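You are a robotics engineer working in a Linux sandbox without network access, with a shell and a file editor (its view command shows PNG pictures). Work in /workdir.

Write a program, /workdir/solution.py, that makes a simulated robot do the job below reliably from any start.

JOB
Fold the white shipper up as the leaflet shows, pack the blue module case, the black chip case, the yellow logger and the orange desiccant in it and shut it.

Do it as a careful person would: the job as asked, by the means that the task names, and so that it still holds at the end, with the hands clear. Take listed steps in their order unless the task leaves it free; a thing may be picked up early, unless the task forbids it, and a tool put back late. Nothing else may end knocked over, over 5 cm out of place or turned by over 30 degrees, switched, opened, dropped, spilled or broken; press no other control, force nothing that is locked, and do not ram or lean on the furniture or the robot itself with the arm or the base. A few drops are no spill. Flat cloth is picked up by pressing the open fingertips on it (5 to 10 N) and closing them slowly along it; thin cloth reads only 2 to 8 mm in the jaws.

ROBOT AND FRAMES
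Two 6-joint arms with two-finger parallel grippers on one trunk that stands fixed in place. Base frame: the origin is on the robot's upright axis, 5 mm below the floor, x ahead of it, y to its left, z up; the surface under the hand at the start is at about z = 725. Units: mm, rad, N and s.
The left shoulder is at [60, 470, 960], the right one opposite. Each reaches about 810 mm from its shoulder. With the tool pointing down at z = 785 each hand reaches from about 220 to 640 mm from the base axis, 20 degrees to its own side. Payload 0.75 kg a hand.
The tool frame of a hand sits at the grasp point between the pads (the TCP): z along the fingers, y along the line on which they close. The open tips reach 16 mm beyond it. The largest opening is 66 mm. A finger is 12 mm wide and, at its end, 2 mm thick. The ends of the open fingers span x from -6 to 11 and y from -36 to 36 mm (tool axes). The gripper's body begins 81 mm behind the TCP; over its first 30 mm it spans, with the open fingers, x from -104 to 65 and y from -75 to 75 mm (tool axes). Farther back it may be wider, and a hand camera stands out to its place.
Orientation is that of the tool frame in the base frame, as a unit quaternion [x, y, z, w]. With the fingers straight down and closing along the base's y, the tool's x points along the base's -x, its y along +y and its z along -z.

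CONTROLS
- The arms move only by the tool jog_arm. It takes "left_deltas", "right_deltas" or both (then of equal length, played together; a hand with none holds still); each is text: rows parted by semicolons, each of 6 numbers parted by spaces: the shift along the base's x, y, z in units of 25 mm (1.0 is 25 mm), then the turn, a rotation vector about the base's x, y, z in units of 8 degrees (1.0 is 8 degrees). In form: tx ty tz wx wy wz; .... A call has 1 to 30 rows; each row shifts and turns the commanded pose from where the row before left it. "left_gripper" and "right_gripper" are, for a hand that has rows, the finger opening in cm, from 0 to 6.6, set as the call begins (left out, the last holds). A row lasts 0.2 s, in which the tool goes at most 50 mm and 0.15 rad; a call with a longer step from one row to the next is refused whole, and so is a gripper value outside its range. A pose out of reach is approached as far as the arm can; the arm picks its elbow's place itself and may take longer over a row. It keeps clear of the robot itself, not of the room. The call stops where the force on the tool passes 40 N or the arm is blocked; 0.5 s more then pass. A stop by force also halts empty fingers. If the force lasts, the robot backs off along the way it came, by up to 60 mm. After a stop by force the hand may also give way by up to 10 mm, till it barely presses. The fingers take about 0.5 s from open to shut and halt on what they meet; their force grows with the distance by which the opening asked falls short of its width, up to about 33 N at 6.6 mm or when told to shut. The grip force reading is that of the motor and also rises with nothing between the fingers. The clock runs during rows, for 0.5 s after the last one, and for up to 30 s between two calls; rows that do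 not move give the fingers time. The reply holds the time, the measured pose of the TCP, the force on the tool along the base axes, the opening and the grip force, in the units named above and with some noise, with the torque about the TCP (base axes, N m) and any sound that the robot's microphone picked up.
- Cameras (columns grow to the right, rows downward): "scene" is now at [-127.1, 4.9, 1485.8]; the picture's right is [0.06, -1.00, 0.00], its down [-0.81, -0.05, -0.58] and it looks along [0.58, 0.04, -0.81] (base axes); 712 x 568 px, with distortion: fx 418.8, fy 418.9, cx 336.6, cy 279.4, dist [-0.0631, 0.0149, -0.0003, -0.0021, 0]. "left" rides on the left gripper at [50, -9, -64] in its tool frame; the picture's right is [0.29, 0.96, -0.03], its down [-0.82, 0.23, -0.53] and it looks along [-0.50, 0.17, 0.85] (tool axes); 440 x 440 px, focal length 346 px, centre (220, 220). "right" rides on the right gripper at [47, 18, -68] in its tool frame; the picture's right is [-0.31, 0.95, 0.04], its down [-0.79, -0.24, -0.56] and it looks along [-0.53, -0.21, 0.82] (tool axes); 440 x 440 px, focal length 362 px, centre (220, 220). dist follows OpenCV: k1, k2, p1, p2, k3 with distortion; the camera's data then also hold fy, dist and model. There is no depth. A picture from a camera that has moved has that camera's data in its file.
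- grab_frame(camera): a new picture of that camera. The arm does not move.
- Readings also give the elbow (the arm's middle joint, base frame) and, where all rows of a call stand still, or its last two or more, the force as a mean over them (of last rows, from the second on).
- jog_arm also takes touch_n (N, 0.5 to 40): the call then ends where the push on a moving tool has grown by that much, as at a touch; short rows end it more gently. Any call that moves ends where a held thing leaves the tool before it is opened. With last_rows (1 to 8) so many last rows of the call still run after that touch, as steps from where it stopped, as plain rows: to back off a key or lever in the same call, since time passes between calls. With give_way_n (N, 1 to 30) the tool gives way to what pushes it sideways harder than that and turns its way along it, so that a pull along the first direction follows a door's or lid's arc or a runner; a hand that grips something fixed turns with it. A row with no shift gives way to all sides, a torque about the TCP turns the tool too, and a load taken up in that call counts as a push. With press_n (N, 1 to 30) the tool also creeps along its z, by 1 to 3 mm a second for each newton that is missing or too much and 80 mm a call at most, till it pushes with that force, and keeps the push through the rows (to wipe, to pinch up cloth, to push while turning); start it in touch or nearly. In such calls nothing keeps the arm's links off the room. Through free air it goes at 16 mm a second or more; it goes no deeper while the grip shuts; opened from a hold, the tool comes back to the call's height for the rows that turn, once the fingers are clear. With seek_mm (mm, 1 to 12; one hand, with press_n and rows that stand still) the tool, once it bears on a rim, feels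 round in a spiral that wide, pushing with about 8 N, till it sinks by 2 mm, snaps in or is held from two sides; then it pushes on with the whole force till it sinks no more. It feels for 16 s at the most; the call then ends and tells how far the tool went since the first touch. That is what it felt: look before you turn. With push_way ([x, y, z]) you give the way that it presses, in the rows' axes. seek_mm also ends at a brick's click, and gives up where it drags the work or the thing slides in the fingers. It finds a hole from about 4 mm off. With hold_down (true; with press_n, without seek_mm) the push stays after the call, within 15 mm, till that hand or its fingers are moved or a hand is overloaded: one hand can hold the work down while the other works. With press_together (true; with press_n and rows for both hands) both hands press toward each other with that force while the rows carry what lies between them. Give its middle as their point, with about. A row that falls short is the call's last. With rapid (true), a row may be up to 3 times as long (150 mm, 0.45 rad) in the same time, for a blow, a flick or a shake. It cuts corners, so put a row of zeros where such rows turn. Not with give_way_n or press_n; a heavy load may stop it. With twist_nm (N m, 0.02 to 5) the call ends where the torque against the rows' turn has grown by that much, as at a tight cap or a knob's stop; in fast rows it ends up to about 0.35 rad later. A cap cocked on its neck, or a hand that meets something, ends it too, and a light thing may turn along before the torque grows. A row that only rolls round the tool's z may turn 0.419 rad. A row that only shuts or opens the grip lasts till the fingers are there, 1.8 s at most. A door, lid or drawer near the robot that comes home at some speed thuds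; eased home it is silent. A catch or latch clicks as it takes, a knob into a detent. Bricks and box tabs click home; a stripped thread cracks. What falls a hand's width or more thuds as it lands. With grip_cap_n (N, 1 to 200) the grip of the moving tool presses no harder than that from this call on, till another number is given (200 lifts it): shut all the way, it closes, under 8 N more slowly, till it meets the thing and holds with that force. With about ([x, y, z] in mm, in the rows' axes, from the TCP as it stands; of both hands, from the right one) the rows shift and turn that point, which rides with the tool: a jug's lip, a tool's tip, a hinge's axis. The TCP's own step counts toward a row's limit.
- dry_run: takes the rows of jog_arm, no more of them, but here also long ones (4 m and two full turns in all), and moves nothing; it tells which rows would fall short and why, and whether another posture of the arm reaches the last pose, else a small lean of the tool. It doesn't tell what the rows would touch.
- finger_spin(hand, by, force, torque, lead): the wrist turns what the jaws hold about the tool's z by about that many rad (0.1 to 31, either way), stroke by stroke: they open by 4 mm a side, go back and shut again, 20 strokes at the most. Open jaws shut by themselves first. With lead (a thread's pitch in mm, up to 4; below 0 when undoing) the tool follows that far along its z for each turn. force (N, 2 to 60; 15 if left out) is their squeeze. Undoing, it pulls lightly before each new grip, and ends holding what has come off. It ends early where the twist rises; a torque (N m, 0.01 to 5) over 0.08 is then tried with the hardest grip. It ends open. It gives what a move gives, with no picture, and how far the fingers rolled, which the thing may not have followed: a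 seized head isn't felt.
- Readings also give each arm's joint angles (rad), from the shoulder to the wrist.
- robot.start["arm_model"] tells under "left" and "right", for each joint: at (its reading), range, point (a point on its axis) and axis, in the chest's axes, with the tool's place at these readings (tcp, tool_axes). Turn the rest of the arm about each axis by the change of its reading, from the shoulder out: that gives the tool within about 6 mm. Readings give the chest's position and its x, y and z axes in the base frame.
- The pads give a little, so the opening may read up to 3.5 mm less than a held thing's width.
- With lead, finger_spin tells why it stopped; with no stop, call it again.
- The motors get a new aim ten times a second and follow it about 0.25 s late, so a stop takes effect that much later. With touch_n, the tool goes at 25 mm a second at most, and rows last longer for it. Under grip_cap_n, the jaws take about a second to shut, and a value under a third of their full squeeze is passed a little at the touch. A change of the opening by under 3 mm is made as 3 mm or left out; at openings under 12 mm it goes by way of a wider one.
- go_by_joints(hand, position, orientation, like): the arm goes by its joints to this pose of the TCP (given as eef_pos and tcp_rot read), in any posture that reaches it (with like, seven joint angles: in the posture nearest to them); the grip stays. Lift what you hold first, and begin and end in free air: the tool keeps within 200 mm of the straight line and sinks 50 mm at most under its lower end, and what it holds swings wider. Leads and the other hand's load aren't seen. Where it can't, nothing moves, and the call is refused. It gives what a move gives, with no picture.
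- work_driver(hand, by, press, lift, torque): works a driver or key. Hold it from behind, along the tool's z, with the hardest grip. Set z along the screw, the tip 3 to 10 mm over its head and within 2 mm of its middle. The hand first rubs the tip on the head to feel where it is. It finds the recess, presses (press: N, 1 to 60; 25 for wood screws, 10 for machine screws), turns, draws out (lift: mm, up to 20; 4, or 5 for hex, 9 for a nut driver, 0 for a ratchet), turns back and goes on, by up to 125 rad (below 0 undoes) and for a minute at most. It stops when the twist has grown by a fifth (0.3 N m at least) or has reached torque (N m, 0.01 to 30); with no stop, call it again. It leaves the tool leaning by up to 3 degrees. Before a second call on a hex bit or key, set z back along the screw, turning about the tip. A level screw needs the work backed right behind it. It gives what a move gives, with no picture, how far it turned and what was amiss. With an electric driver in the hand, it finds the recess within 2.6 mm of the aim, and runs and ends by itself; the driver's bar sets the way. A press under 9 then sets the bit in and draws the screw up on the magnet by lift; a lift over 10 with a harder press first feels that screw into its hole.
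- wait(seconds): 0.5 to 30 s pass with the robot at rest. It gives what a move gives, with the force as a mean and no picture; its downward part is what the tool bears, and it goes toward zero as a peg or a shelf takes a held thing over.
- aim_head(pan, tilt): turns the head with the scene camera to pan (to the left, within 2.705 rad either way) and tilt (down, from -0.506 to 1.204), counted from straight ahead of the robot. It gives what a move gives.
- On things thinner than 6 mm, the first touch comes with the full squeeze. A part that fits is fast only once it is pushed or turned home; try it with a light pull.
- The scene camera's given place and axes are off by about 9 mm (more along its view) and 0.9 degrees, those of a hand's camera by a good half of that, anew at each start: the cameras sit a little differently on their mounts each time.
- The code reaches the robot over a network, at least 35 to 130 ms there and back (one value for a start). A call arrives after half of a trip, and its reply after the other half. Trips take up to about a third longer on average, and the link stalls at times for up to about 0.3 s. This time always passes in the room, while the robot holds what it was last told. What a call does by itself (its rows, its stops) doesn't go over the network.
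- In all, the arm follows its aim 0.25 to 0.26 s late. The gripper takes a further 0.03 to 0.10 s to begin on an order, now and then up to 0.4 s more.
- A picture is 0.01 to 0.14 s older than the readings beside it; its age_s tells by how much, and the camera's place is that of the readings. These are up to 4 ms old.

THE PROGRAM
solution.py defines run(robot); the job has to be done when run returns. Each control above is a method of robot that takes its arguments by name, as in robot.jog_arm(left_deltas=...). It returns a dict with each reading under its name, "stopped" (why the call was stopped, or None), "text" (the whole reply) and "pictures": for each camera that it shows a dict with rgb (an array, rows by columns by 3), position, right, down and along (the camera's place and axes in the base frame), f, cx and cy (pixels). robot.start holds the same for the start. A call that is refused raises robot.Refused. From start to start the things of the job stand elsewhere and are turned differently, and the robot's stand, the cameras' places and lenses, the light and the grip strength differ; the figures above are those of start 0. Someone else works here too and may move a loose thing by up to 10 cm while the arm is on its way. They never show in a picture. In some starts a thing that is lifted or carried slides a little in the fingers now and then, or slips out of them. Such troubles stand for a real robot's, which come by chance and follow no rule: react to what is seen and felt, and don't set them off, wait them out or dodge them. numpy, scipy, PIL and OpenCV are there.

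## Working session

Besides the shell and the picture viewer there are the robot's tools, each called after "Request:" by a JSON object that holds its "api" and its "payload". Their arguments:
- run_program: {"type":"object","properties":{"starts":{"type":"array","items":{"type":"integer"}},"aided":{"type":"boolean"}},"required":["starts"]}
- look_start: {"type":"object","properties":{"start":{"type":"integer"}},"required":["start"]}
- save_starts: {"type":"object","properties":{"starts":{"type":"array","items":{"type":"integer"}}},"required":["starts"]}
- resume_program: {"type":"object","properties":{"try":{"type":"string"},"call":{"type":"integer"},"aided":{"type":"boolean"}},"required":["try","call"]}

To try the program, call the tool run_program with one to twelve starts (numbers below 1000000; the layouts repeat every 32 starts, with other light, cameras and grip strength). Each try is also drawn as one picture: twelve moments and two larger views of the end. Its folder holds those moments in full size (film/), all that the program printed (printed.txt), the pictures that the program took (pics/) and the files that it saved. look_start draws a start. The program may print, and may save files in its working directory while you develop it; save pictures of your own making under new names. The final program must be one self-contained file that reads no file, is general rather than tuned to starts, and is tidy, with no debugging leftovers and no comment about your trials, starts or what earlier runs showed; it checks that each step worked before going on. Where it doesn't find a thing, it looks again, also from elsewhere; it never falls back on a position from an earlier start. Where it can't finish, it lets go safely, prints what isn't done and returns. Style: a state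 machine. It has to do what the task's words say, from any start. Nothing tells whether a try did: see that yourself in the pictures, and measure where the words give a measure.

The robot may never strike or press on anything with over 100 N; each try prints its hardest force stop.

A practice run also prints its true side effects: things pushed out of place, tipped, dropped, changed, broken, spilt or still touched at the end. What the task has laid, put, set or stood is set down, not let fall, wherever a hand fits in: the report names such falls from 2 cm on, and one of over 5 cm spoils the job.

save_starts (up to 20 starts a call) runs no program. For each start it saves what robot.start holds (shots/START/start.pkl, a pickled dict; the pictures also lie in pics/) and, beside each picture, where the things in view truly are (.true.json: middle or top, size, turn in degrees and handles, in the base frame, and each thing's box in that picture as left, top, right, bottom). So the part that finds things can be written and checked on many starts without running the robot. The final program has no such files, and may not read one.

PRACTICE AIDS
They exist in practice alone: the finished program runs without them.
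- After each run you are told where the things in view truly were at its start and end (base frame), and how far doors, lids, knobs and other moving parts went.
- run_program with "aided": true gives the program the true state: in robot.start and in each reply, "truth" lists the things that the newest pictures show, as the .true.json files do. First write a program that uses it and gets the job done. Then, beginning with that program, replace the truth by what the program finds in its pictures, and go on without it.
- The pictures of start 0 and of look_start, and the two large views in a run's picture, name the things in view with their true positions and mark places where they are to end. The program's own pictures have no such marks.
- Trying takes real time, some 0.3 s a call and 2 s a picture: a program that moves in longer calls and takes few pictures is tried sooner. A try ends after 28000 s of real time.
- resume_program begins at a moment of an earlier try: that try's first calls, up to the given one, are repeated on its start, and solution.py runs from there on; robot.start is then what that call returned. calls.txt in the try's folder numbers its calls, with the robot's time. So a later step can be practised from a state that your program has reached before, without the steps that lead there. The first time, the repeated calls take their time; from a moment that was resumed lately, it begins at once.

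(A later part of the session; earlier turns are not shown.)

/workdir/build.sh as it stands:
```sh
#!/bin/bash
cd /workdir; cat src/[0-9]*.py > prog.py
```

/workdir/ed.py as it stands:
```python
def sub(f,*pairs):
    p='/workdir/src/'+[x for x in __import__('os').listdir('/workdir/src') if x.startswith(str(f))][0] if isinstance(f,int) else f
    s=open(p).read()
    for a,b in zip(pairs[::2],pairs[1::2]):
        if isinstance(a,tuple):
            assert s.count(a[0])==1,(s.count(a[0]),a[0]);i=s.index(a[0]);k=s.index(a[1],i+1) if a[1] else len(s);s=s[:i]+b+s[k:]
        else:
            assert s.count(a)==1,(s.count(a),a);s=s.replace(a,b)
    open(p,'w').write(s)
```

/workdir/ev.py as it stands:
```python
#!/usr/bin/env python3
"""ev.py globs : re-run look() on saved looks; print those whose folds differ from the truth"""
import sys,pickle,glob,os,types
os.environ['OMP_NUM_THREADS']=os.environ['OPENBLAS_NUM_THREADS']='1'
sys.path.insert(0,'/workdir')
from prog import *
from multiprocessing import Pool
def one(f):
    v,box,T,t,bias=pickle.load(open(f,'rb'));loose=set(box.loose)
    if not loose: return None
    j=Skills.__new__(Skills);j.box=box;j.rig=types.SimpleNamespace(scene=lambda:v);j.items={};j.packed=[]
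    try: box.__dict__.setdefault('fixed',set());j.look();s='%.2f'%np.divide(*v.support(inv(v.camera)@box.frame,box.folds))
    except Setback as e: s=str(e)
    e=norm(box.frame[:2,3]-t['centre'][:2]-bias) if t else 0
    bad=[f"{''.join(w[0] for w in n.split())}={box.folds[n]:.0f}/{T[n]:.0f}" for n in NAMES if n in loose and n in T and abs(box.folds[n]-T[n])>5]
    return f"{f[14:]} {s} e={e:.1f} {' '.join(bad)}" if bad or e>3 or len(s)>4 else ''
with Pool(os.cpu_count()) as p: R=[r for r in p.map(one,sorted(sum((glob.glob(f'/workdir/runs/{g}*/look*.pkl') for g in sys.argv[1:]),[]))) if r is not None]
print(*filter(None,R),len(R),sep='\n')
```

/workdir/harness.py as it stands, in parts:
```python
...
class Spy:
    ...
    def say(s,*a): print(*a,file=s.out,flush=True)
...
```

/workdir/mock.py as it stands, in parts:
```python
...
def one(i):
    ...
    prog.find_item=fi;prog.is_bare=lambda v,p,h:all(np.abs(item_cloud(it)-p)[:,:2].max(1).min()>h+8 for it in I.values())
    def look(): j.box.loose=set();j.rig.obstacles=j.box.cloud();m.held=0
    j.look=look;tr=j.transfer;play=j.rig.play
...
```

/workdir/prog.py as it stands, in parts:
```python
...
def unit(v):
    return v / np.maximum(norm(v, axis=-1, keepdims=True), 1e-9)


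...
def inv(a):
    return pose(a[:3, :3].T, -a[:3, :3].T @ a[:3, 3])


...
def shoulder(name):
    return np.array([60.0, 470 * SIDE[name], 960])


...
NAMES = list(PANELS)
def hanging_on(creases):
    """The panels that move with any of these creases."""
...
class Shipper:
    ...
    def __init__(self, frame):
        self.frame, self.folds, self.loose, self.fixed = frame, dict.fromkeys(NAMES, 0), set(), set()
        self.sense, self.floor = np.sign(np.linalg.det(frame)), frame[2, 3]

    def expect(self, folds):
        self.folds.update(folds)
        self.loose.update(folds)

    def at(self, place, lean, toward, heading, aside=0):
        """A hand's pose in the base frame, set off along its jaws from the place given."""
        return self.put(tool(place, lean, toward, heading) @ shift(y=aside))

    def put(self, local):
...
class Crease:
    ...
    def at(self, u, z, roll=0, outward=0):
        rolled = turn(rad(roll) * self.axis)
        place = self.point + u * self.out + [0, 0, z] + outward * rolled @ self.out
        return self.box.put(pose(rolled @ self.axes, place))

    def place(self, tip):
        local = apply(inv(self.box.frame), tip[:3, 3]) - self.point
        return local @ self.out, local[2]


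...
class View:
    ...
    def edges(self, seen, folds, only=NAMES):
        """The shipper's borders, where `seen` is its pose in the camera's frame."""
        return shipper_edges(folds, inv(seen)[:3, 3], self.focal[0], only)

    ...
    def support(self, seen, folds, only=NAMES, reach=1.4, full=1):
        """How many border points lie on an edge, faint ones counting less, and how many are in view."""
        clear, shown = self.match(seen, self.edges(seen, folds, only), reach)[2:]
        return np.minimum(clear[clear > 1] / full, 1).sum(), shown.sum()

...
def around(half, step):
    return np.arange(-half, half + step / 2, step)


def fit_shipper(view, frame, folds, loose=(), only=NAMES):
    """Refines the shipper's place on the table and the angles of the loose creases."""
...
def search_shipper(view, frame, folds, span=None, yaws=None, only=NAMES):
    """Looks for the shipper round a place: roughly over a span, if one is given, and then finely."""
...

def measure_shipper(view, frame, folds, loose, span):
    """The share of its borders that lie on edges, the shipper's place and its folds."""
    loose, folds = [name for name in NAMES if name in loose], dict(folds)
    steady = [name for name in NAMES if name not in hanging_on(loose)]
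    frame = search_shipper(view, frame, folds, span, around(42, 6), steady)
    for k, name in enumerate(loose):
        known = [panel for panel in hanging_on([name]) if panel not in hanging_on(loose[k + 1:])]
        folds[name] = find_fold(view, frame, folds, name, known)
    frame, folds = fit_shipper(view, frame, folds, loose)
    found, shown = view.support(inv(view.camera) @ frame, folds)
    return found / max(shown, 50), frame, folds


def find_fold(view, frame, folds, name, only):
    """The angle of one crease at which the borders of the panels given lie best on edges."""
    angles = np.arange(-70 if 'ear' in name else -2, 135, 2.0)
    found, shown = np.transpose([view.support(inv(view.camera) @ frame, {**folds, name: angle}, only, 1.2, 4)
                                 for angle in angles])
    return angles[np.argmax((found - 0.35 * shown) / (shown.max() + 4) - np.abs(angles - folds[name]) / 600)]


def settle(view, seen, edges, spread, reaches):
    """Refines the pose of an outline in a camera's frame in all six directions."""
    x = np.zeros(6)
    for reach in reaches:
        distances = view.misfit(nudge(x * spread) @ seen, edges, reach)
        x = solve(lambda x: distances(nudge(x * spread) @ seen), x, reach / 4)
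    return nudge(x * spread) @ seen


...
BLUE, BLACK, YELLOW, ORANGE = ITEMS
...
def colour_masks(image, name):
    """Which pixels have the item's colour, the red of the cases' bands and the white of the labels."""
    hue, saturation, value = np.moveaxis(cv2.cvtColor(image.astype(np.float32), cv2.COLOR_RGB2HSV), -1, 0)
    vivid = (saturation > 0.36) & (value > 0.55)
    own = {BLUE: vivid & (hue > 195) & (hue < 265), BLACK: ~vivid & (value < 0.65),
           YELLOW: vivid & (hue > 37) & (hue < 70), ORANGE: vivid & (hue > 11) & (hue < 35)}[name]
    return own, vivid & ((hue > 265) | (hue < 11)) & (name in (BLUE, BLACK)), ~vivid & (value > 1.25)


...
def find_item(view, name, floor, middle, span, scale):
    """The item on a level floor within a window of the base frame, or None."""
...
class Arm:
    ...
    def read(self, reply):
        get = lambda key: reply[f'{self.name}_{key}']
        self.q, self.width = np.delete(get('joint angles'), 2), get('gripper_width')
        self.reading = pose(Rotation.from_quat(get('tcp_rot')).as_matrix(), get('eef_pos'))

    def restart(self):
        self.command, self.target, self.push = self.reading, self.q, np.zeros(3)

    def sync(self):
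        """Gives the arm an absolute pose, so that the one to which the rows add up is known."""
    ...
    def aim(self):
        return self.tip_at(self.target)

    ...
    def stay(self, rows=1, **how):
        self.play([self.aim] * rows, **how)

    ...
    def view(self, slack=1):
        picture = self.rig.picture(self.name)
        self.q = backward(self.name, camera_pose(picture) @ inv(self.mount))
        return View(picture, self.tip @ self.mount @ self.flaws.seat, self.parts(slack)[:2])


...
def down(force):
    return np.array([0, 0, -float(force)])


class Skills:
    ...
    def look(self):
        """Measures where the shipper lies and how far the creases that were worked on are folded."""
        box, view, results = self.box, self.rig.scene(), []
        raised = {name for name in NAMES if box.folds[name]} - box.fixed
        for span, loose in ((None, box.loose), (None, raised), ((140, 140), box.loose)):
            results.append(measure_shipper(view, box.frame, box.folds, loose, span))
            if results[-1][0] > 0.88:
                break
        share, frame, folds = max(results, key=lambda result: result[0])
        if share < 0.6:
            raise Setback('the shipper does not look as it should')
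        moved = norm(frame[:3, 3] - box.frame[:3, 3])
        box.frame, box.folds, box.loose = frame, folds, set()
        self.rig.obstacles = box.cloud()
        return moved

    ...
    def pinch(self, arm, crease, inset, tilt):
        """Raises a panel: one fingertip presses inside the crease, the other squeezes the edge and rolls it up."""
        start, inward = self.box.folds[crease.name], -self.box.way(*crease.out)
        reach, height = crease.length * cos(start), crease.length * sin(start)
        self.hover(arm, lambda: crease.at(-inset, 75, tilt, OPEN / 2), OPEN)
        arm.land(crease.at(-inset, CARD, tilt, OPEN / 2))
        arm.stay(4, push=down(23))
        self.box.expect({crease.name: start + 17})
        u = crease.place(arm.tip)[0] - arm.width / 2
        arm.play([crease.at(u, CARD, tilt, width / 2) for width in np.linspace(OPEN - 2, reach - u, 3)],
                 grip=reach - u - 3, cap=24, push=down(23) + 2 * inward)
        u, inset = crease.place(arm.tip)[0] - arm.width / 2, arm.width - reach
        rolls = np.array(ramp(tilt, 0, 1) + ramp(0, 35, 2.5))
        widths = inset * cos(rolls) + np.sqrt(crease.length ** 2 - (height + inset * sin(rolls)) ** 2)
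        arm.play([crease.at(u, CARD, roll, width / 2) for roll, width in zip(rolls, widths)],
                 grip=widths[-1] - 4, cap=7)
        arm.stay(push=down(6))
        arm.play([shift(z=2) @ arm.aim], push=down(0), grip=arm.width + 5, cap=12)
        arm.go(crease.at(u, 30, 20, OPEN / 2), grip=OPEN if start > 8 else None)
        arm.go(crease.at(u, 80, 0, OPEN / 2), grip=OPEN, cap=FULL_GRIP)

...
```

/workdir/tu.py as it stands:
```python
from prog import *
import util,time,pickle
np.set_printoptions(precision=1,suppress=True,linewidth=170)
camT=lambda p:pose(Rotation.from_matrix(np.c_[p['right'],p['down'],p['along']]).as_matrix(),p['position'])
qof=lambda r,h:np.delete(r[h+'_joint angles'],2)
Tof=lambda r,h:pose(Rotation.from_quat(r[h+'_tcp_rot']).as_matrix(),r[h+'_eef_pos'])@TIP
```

View /workdir/v/a.png

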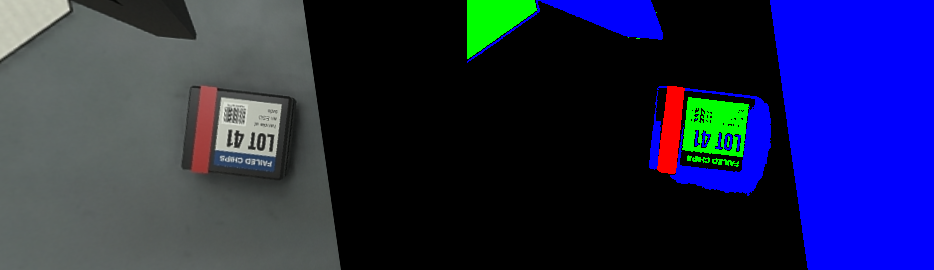

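```bash
cd /workdir && export OMP_NUM_THREADS=1 OPENBLAS_NUM_THREADS=1; python3 - <<'E'
from ed import sub
sub(3,"""    own = {BLUE: vivid & (hue > 195) & (hue < 265), BLACK: ~vivid & (value < 0.65),""","""    dark = value < (0.9 * cv2.GaussianBlur(value, (0, 0), 3)).clip(0.4, 0.7)
    own = {BLUE: vivid & (hue > 195) & (hue < 265), BLACK: ~vivid & dark,""",
("def measure_shipper(","def settle("),'''def find_fold(view, frame, folds, name, limits, only):
    """The angle of one crease at which the borders of the panels given lie best on edges."""
    angles = np.arange(*limits, 2.0)
    found, shown = np.transpose([view.support(inv(view.camera) @ frame, {**folds, name: angle}, only, 1.2, 4)
                                 for angle in angles])
    return angles[np.argmax((found - 0.3 * shown) / (shown.max() + 12) - np.abs(angles - folds[name]) / 600)]


def measure_shipper(view, frame, folds, limits, span):
    """The share of its borders that lie on edges, the shipper's place and its folds, each within its limits."""
    loose, folds = [name for name in NAMES if name in limits], dict(folds)
    steady = [name for name in NAMES if name not in hanging_on(loose)]
    frame = search_shipper(view, frame, folds, span, around(42, 6), steady)
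    for k, name in enumerate(loose):
        known = [panel for panel in hanging_on([name]) if panel not in hanging_on(loose[k + 1:])]
        folds[name] = find_fold(view, frame, folds, name, limits[name], known)
    frame, folds = fit_shipper(view, frame, folds, loose)
    found, shown = view.support(inv(view.camera) @ frame, folds)
    return found / max(shown, 50), frame, folds


''')
sub(2,"self.frame, self.folds, self.loose, self.fixed = frame, dict.fromkeys(NAMES, 0), set(), set()","self.frame, self.folds, self.loose = frame, dict.fromkeys(NAMES, 0), {}",
("    def expect(","    def at(self, place"),'''    def expect(self, folds):
        """Notes that creases may now stand anywhere between where they were and the angles given."""
        for name, angle in folds.items():
            ends = [end + margin for end in (self.folds[name], angle) for margin in (-15, 15)]
            ends += self.loose.get(name, ())
            self.folds[name], self.loose[name] = angle, (max(min(ends), -60 if 'ear' in name else -2), max(ends))

''')
sub(6,"raised = {name for name in NAMES if box.folds[name]} - box.fixed","raised = {name: (angle - 14, angle + 15) for name, angle in box.folds.items() if angle} | box.loose","frame, folds, set()","frame, folds, {}","> 0.88:","> 0.8:",
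"        arm.stay(4, push=down(23))","        press = down(18 + 5 * inward @ unit((shoulder(arm.name) - arm.aim[:3, 3]) * [1, 1, 0]))\n        arm.stay(4, push=press)","push=down(23) + 2 * inward","push=press + 2 * inward")
sub('ev.py',"box.__dict__.setdefault('fixed',set());","box.loose=box.loose if isinstance(box.loose,dict) else {n:(max(-60 if 'ear' in n else -2,box.folds[n]-(15 if 'side' in n and box.folds[n]>75 else 95)),box.folds[n]+15) for n in box.loose};")
sub('mock.py',"j.box.loose=set()","j.box.loose={}")
E
./build.sh; ./ev.py 062 065 067 068; head -c 700 t6.py; python3 -V; cat > ei.py <<'E'
import pickle,glob,sys
from prog import *
np.set_printoptions(precision=1,suppress=True)
for f in sorted(sum((glob.glob(f'runs/{g}*/item*.pkl') for g in sys.argv[1:]),[])):
    v,name,floor,mid,span,scale,t=pickle.load(open(f,'rb'));it=find_item(v,name,floor,mid,span,scale)
    print(f[5:-4],name[:5],*([None] if it is None else [it.place[:2]-t['centre'][:2],round((it.yaw-t['yaw']+90)%180-90),it.size-t['size'][:2]] if t else [it.size]))
E
python3 ei.py 06
```

```text
062_start7/look145.pkl 1.00 e=0.4 fbe=-14/-1
065_start10/look147.pkl 0.95 e=0.6 fbe=-14/-1
068_start10/look144.pkl 0.96 e=1.3 fbe=-16/-10
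068_start10/look236.pkl 0.83 e=0.9 iw=19/25 fs=-2/82
068_start10/look252.pkl 0.85 e=1.0 wt=88/23 iw=-3/53
57
from tu import *
bad=[];E={n:[] for n in ITEMS};H={n:[] for n in ITEMS}
for i in range(32):
    r=util.start(i);p=r['pictures']['scene'];t=util.truth(i);parts=sum([arm_parts(h,qof(r,h),66,10) for h in SIDE],PLATFORM)
    v=View(p,camT(p),parts);w=t['white shipper'];z=w['centre'][2]-1.5;B=pose(rz(rad(w['yaw'])),[*w['centre'][:2],z]);F=find_blank(v)
    B=B@np.diag([np.sign(B[0,0]),1,1,1]);v=View(p,B@inv(settle_scene(v,F)),parts)
    for n in ITEMS:
        it=find_item(v,n,z,(480,0),(290,700),2);c=t[n]['centre']
        if not v.from_above(v.free.astype(np.uint8),c[:2],(25,25),z+17,2).mean()>.8: continue
        if it is None or norm(it.place[:2]-c[:2])>15: bad.append(v.from_above(np.where(v.Python 3.13.15
067_start2/item061 blue  [-5.3 -1.4] 1 [-1.1  1.6]
067_start2/item074 yello [-2.3 -0.6] 0 [-1.7  1.2]
068_start4/item061 black [1.  1.4] 0 [3.5 4.4]
068_start4/item078 black [1.8 2. ] 0 [3.6 4.2]
```

```bash
cd /workdir && export OMP_NUM_THREADS=1 OPENBLAS_NUM_THREADS=1; python3 t6.py 2>&1 | tail -6 | cut -c1-200; cat > solution.py <<'E'
import sys; sys.path.insert(0,'/workdir')
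from harness import *
def run(robot):
    j,n=pickle.load(open('/workdir/runs/068_start10/s6.pkl','rb'));spy=Spy(robot,241);spy.job=j;j.rig.robot=spy
    for a in j.rig.arms.values(): a.read(robot.start);a.restart()
    r=robot.dry_run(left_deltas='0 0 0 0 0 0; 0 0 60 0 0 0');spy.say(r['text'][:500],j.front.reading[:3,3])
    for a in j.rig.arms.values():
        t=a.tip
        try: a.sync();spy.say(a.name,(a.tip-t)[:3,3],spy.clock)
        except Setback as e: pass
E
```

```text
Traceback (most recent call last):
  File "/workdir/t6.py", line 4, in <module>
    r=util.start(i);p=r['pictures']['scene'];t=util.truth(i);parts=sum([arm_parts(h,qof(r,h),66,10) for h in SIDE],PLATFORM)
                                                                        ^^^^^^^^^
NameError: name 'arm_parts' is not defined. Did you mean: 'hand_parts'?
```

Request:
{"api": "resume_program", "payload": {"try": "068_start10", "call": 241}}

```text
start 10: the program ran to its end; ended at 595 s after 3 calls; force stops 0; side effects: shipper is still touched; shipper front is still touched; shipper inner is still touched; picture: runs/069_start10/film.png
truly, at the start (base frame, mm): white shipper middle [477.0, 22.0, 716.0], turned 179.0 degrees; blue module case middle [531.0, 472.0, 723.0], turned 70.0 degrees; white shipper inside top [477.0, 20.0, 717.0], turned 179.0 degrees; black chip case middle [321.0, -405.0, 723.0], turned -74.0 degrees; yellow logger middle [259.0, -496.0, 723.0], turned -22.0 degrees; orange desiccant middle [506.0, 309.0, 724.0], turned 175.0 degrees; white shipper right front ear middle [353.0, 136.0, 716.0], turned to -0.0 degrees (shut 90.0, open 0.0); white shipper wall top middle [479.0, 161.0, 716.0], turned to -0.0 degrees (shut 90.0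, open 0.0); white shipper front wall middle [479.0, 133.0, 716.0], turned to -0.0 degrees (shut 90.0, open 0.0); white shipper inner wall middle [480.0, 188.0, 716.0], turned to -0.0 degrees (shut 90.0, open 0.0); white shipper right side middle [351.0, 24.0, 716.0], turned to 0.0 degrees (shut 90.0, open 0.0); white shipper right lid wing middle [357.0, -197.0, 716.0], turned to 0.0 degrees (shut 90.0, open 0.0); white shipper lid middle [473.0, -196.0, 716.0], turned to 0.0 degrees (shut 90.0, open 0.0); white shipper right back ear middle [349.0, -87.0, 716.0], turned to 0.0 degrees (shut 90.0, open 0.0); white shipper left front ear middle [605.0, 132.0, 716.0], turned to -0.0 degrees (shut 90.0, open 0.0); white shipper lid flap middle [471.0, -297.0, 716.0], turned to 0.0 degrees (shut 90.0, open 0.0)
truly, at the end (base frame, mm): white shipper middle [416.0, 59.0, 716.0], turned -180.0 degrees; blue module case middle [531.0, 472.0, 723.0], turned 70.0 degrees; white shipper inside top [416.0, 57.0, 717.0], turned -180.0 degrees; black chip case middle [321.0, -405.0, 723.0], turned -74.0 degrees; yellow logger middle [259.0, -496.0, 723.0], turned -22.0 degrees; orange desiccant middle [506.0, 309.0, 724.0], turned 175.0 degrees; white shipper left front ear middle [490.0, 143.0, 742.0], turned to 89.9 degrees (shut 90.0, open 0.0); white shipper wall top middle [416.0, 144.0, 767.0], turned to 40.3 degrees (shut 90.0, open 0.0); white shipper inner wall middle [416.0, 127.0, 751.0], turned to 101.8 degrees (shut 90.0, open 0.0); white shipper front wall middle [416.0, 146.0, 740.0], turned to 89.0 degrees (shut 90.0, open 0.0); white shipper back wall middle [417.0, -52.0, 716.0], turned to 0.0 degrees (shut 90.0, open 0.0); white shipper left side middle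 [520.0, 60.0, 740.0], turned to 85.5 degrees (shut 90.0, open 0.0); white shipper right side middle [313.0, 58.0, 740.0], turned to 85.5 degrees (shut 90.0, open 0.0); white shipper right front ear middle [342.0, 142.0, 742.0], turned to 89.9 degrees (shut 90.0, open 0.0); white shipper lid middle [418.0, -158.0, 716.0], turned to -0.1 degrees (shut 90.0, open 0.0); white shipper right lid wing middle [302.0, -162.0, 716.0], turned to 0.0 degrees (shut 90.0, open 0.0)
truly, parts that move: white shipper right front ear turns from 90 (shut) to 0 (open) degrees: -0 at the start, -41.4 to 129.2 on the way, 89.9 at the end; white shipper wall top turns from 90 (shut) to 0 (open) degrees: -0 at the start, -0 to 46.5 on the way, 40.3 at the end; white shipper front wall turns from 90 (shut) to 0 (open) degrees: -0 at the start, -0.1 to 91.3 on the way, 89 at the end; white shipper inner wall turns from 90 (shut) to 0 (open) degrees: -0 at the start, -1.3 to 101.8 on the way, 101.8 at the end; white shipper right side turns from 90 (shut) to 0 (open) degrees: 0 at the start, 0 to 149.8 on the way, 85.5 at the end; white shipper right lid wing turns from 90 (shut) to 0 (open) degrees: 0 at the start, 0 to 0 on the way, 0 at the end; white shipper lid turns from 90 (shut) to 0 (open) degrees: 0 at the start, -0.1 to 0.2 on the way, -0.1 at the end; white shipper right back ear turns from 90 (shut) to 0 (open) degrees: 0 at the start, -41.4 to 145.6 on the way, 86.6 at the end
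```

```bash
cd /workdir && cat runs/069*/out.txt
```

```text
left hand would fall short: row 2 (row 2: the arm is stretched; short by 1301.0 mm and 0.0 rad; no clear posture reaches the last pose from here) [472.5 136.9 764. ]
left [0.1 0.7 0.1] 593.8
right [0.  0.2 0.1] 594.6
```

```bash
cd /workdir && wc -l src/*.py && cat src/4_motion.py
```

```text
  181 src/1_kin.py
  208 src/2_model.py
  305 src/3_vision.py
  232 src/4_motion.py
   76 src/5_plan.py
  211 src/6_skills.py
  345 src/7_job.py
 1558 total

# ---------------------------------------------------------------- moving

STIFFNESS = np.array([100, 265, 227, 30, 70, 10.4])
PLAY, PLAY_PER_LOAD = np.array([3, 2.5, 3, 3.3, 3.5, 3.4]) * 1e-3, 1.5e-3
SAG = np.array([0, 2.6, 2.4, 4, 2, 0]) * 1e-3
OPEN, FULL_GRIP = 66, 200
Move = namedtuple('Move', 'arm path grip push', defaults=(None, None))


def camera_pose(picture):
    axes = Rotation.from_matrix(np.c_[picture['right'], picture['down'], picture['along']])
    return pose(axes.as_matrix(), picture['position'])


def lowest(tip):
    return apply(tip, np.vstack([corners([0, 9], [-34, 34], [0])] + HAND_PARTS))[:, 2].min()


class Arm:
    """An arm that is told true poses of its fingertips, and makes up for offsets, sag and friction."""

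    def __init__(self, rig, name, reply):
        self.rig, self.name = rig, name
        self.flaws, self.drift = Flaws(), np.zeros(6)
        self.read(reply)
        self.restart()
        self.mount = inv(self.reading @ TIP) @ camera_pose(reply['pictures'][name])

    def read(self, reply):
        get = lambda key: reply[f'{self.name}_{key}']
        self.q, self.width = np.delete(get('joint angles'), 2), get('gripper_width')
        self.reading = pose(Rotation.from_quat(get('tcp_rot')).as_matrix(), get('eef_pos'))

    def restart(self):
        self.command, self.target, self.push = self.reading, self.q, np.zeros(3)

    def sync(self):
        """Gives the arm an absolute pose, so that the one to which the rows add up is known."""
        command = self.reading
        self.rig.call('go_by_joints', hand=self.name, position=command[:3, 3].tolist(),
                      orientation=Rotation.from_matrix(command[:3, :3]).as_quat().tolist(),
                      like=np.insert(self.q, 2, 0).tolist())
        self.restart()
        self.command = command

    def tip_at(self, q):
        return self.flaws.root @ forward(self.name, q + self.flaws.joints)

    @property
    def tip(self):
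        return self.tip_at(self.q)

    @property
    def aim(self):
        return self.tip_at(self.target)

    def joints(self, tip, beyond=0.02):
        q = backward(self.name, inv(self.flaws.root) @ tip)
        if q is None or np.any(np.abs(q - self.flaws.joints - (LOW + HIGH) / 2) > (HIGH - LOW) / 2 + beyond):
            raise Setback(f'the {self.name} hand does not reach that far')
        return q - self.flaws.joints

    def ease(self, *tips):
        """How well the arm takes these poses: 1 with room to spare, below 0 not at all."""
        margins = [1]
        for tip in tips:
            try:
                q = self.joints(tip, np.inf)
            except Setback:
                return -9
            hand = np.vstack([apply(t, np.vstack(HAND_PARTS)) for t in (tip, forward(self.name, q))])
            margins += [(q[2] - 0.45) / 0.35, (q[4] - 0.18) / 0.25, *(HIGH - q) / 0.12, *(q - LOW) / 0.12,
                        np.maximum(hand[:, 0] - 197, hand[:, 2] - 870).min() / 10]
        return min(margins)

    def parts(self, slack):
        """The corners of convex pieces that enclose the arm, the fingers first."""
        joints = apply(self.flaws.root, chain(self.name, self.q + self.flaws.joints)[0])
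        return ([padded(apply(self.tip, part), slack) for part in hand_parts(self.width)]
                + [padded(joints[k:k + 2], 35 + slack) for k in (1, 2)])

    def rows(self, path, push):
        """The rows of jog_arm for a path along which the push grows or fades to the one given."""
        joints = np.array([self.target] + [self.joints(tip) for tip in path])
        pushes = np.linspace(self.push, self.push if push is None else push, len(joints))
        rows = []
        for k, (q, force) in enumerate(zip(joints, pushes)):
            before = max(k - 1, 0)
            for change in (joints[before + 1:before + 4] - joints[before])[::-1]:
                self.drift = np.where(np.abs(change) > 0.002, np.sign(change), self.drift)
            points, axes, tip = chain(self.name, q)
            load = weight_torques(points, axes, tip)
            lead = ((PLAY + PLAY_PER_LOAD * np.abs(load)) * self.drift - SAG * load
                    + np.cross(axes, tip[:3, 3] - points) @ force / 1000 / STIFFNESS)
            asked = (q + lead).clip(LOW + 0.004, HIGH - 0.004)
            command = forward(self.name, np.maximum(asked, [-9, -9, 0.35, -9, 0.05, -9])) @ inv(TIP)
            rows.append(np.r_[(command[:3, 3] - self.command[:3, 3]) / 25,
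                              deg(turn_between(self.command, command)) / 8])
            self.command = command
        self.target, self.push = joints[-1], pushes[-1]
        return [' '.join(f'{value:.5f}' for value in row) for row in rows]

    def through(self, *tips, step=25):
        return sum((line(a, b, step) for a, b in zip((self.aim,) + tips, tips)), [])

    def swing(self, origin, goal):
        """A path by the joints, raised where it would sink below the line between its ends."""
        start, end = self.joints(origin), self.joints(goal)
        floors = lowest(origin), lowest(goal)

        def at(t):
            tip = self.tip_at(start + t * (end - start))
            return shift(z=max(0, np.interp(t, (0, 1), floors) - lowest(tip))) @ tip

        times = np.linspace(0, 1, 31)
        tips = [at(t) for t in times]
        rows = np.cumsum([0] + [max(norm(b[:3, 3] - a[:3, 3]) / 36, norm(turn_between(a, b)) / 0.115, 0.01)
                                for a, b in zip(tips, tips[1:])])
        return [at(t) for t in np.interp(ramp(0, max(rows[-1] - 0.4, 0), 1), rows, times)] + [goal]

    def play(self, path, grip=None, push=None, cap=None):
        self.rig.play(Move(self, path, grip, push), cap=cap)

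    def go(self, *tips, step=25, **how):
        self.play(self.through(*tips, step=step), **how)

    def route(self, goal, load=()):
        """A path that rises, swings over and sinks, high enough to clear what stands on the table."""
        for height in range(0, 260, 20):
            ends = [shift(z=max(0, TABLE + height - lowest(tip))) @ tip for tip in (self.aim, goal)]
            path = self.swing(*ends)
            gaps = [hand_gap(tip, self.width, self.rig.obstacles, load) for tip in [self.aim, goal] + path]
            if min(gaps[2:]) >= min(20, *gaps[:2]) - 1:
                break
        return line(self.aim, ends[0], 25) + path + line(ends[1], goal, 25)

    def travel(self, goal, load=(), **how):
        self.play(self.route(goal, load) + [goal], **how)

    def land(self, goal, **how):
        """Goes straight to a pose, and gently over the last centimetre."""
        near = between(goal, self.aim, min(1, 10 / max(norm(goal[:3, 3] - self.aim[:3, 3]), 1)))
        self.play(self.through(near, step=15) + line(near, goal, 3), **how)

    def stay(self, rows=1, **how):
        self.play([self.aim] * rows, **how)

    def rise(self, height, **how):
        if self.push.any():
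            self.stay(push=np.zeros(3))
        self.go(shift(z=height) @ self.aim, **how)

    def view(self, slack=1):
        picture = self.rig.picture(self.name)
        self.q = backward(self.name, camera_pose(picture) @ inv(self.mount))
        return View(picture, self.tip @ self.mount @ self.flaws.seat, self.parts(slack)[:2])


class Rig:
    """Both arms and the scene camera."""

    def __init__(self, robot):
        self.robot, self.head, self.clicks, self.obstacles = robot, np.eye(4), 0, np.zeros((1, 3))
        self.arms = {name: Arm(self, name, robot.start) for name in SIDE}

    def call(self, control, **arguments):
        try:
            reply = getattr(self.robot, control)(**arguments)
        except self.robot.Refused as refusal:
            raise Setback(str(refusal)) from refusal
        for arm in self.arms.values():
            arm.read(reply)
        lines = reply['text'].splitlines()
        self.clicks += sum(text.count('click') for text in lines if text.startswith('heard'))
        trouble = reply['stopped'] or next((text for text in lines if 'out of reach' in text), None)
        if trouble:
            raise Setback(trouble)

    def play(self, *moves, cap=None):
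        """Plays one move for each hand given, together."""
        changes = [norm(move.push - move.arm.push) for move in moves if move.push is not None]
        count = max([len(move.path) for move in moves] + [int(change / 6) + 1 for change in changes])
        rows = {move.arm.name: move.arm.rows(move.path + move.path[-1:] * (count - len(move.path)), move.push)
                for move in moves}
        settings = {f'{move.arm.name}_gripper': float(np.clip(move.grip, 0, OPEN)) / 10
                    for move in moves if move.grip is not None}
        if cap:
            settings['grip_cap_n'] = cap
        for first in range(0, count + 1, 30):
            self.call('jog_arm', **settings,
                      **{f'{name}_deltas': '; '.join(text[first:first + 30]) for name, text in rows.items()})

    def wait(self, seconds):
        self.call('wait', seconds=seconds)

    def picture(self, camera):
        return self.robot.grab_frame(camera=camera)['pictures'][camera]

    def scene(self):
        picture = self.picture('scene')
        parts = [part for arm in self.arms.values() for part in arm.parts(5)]
        return View(picture, camera_pose(picture) @ self.head, parts + PLATFORM)

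    def rest(self, *arms, place=(350, 340, 900)):
        """Takes hands to their own sides."""
        moves = []
        for arm in arms or self.arms.values():
            goal = tool(np.multiply(place, [1, SIDE[arm.name], 1]), 0, 0, 150 * SIDE[arm.name])
            if arm.push.any():
                arm.rise(80)
            if not np.allclose(arm.aim, goal, atol=0.1):
                moves.append(Move(arm, arm.route(goal), OPEN))
        if moves:
            self.play(*moves, cap=FULL_GRIP)

    def park(self, *arms):
        self.rest(*arms, place=(330, 520, 990))

    def let_go(self):
        """After a setback: loosens the grips, lifts the hands clear and parks them."""
        for arm in self.arms.values():
            arm.restart()
        for arm in sorted(self.arms.values(), key=lambda arm: -lowest(arm.tip)):
            for step in (lambda: arm.stay(grip=arm.width + 14 * (arm.width > 1)),
                         lambda: arm.rise(max(0, TABLE + 130 - lowest(arm.tip)), step=12)):
                with suppress(Setback):
                    step()
                arm.restart()
        for arm in self.arms.values():
            arm.sync()
        self.park()
```

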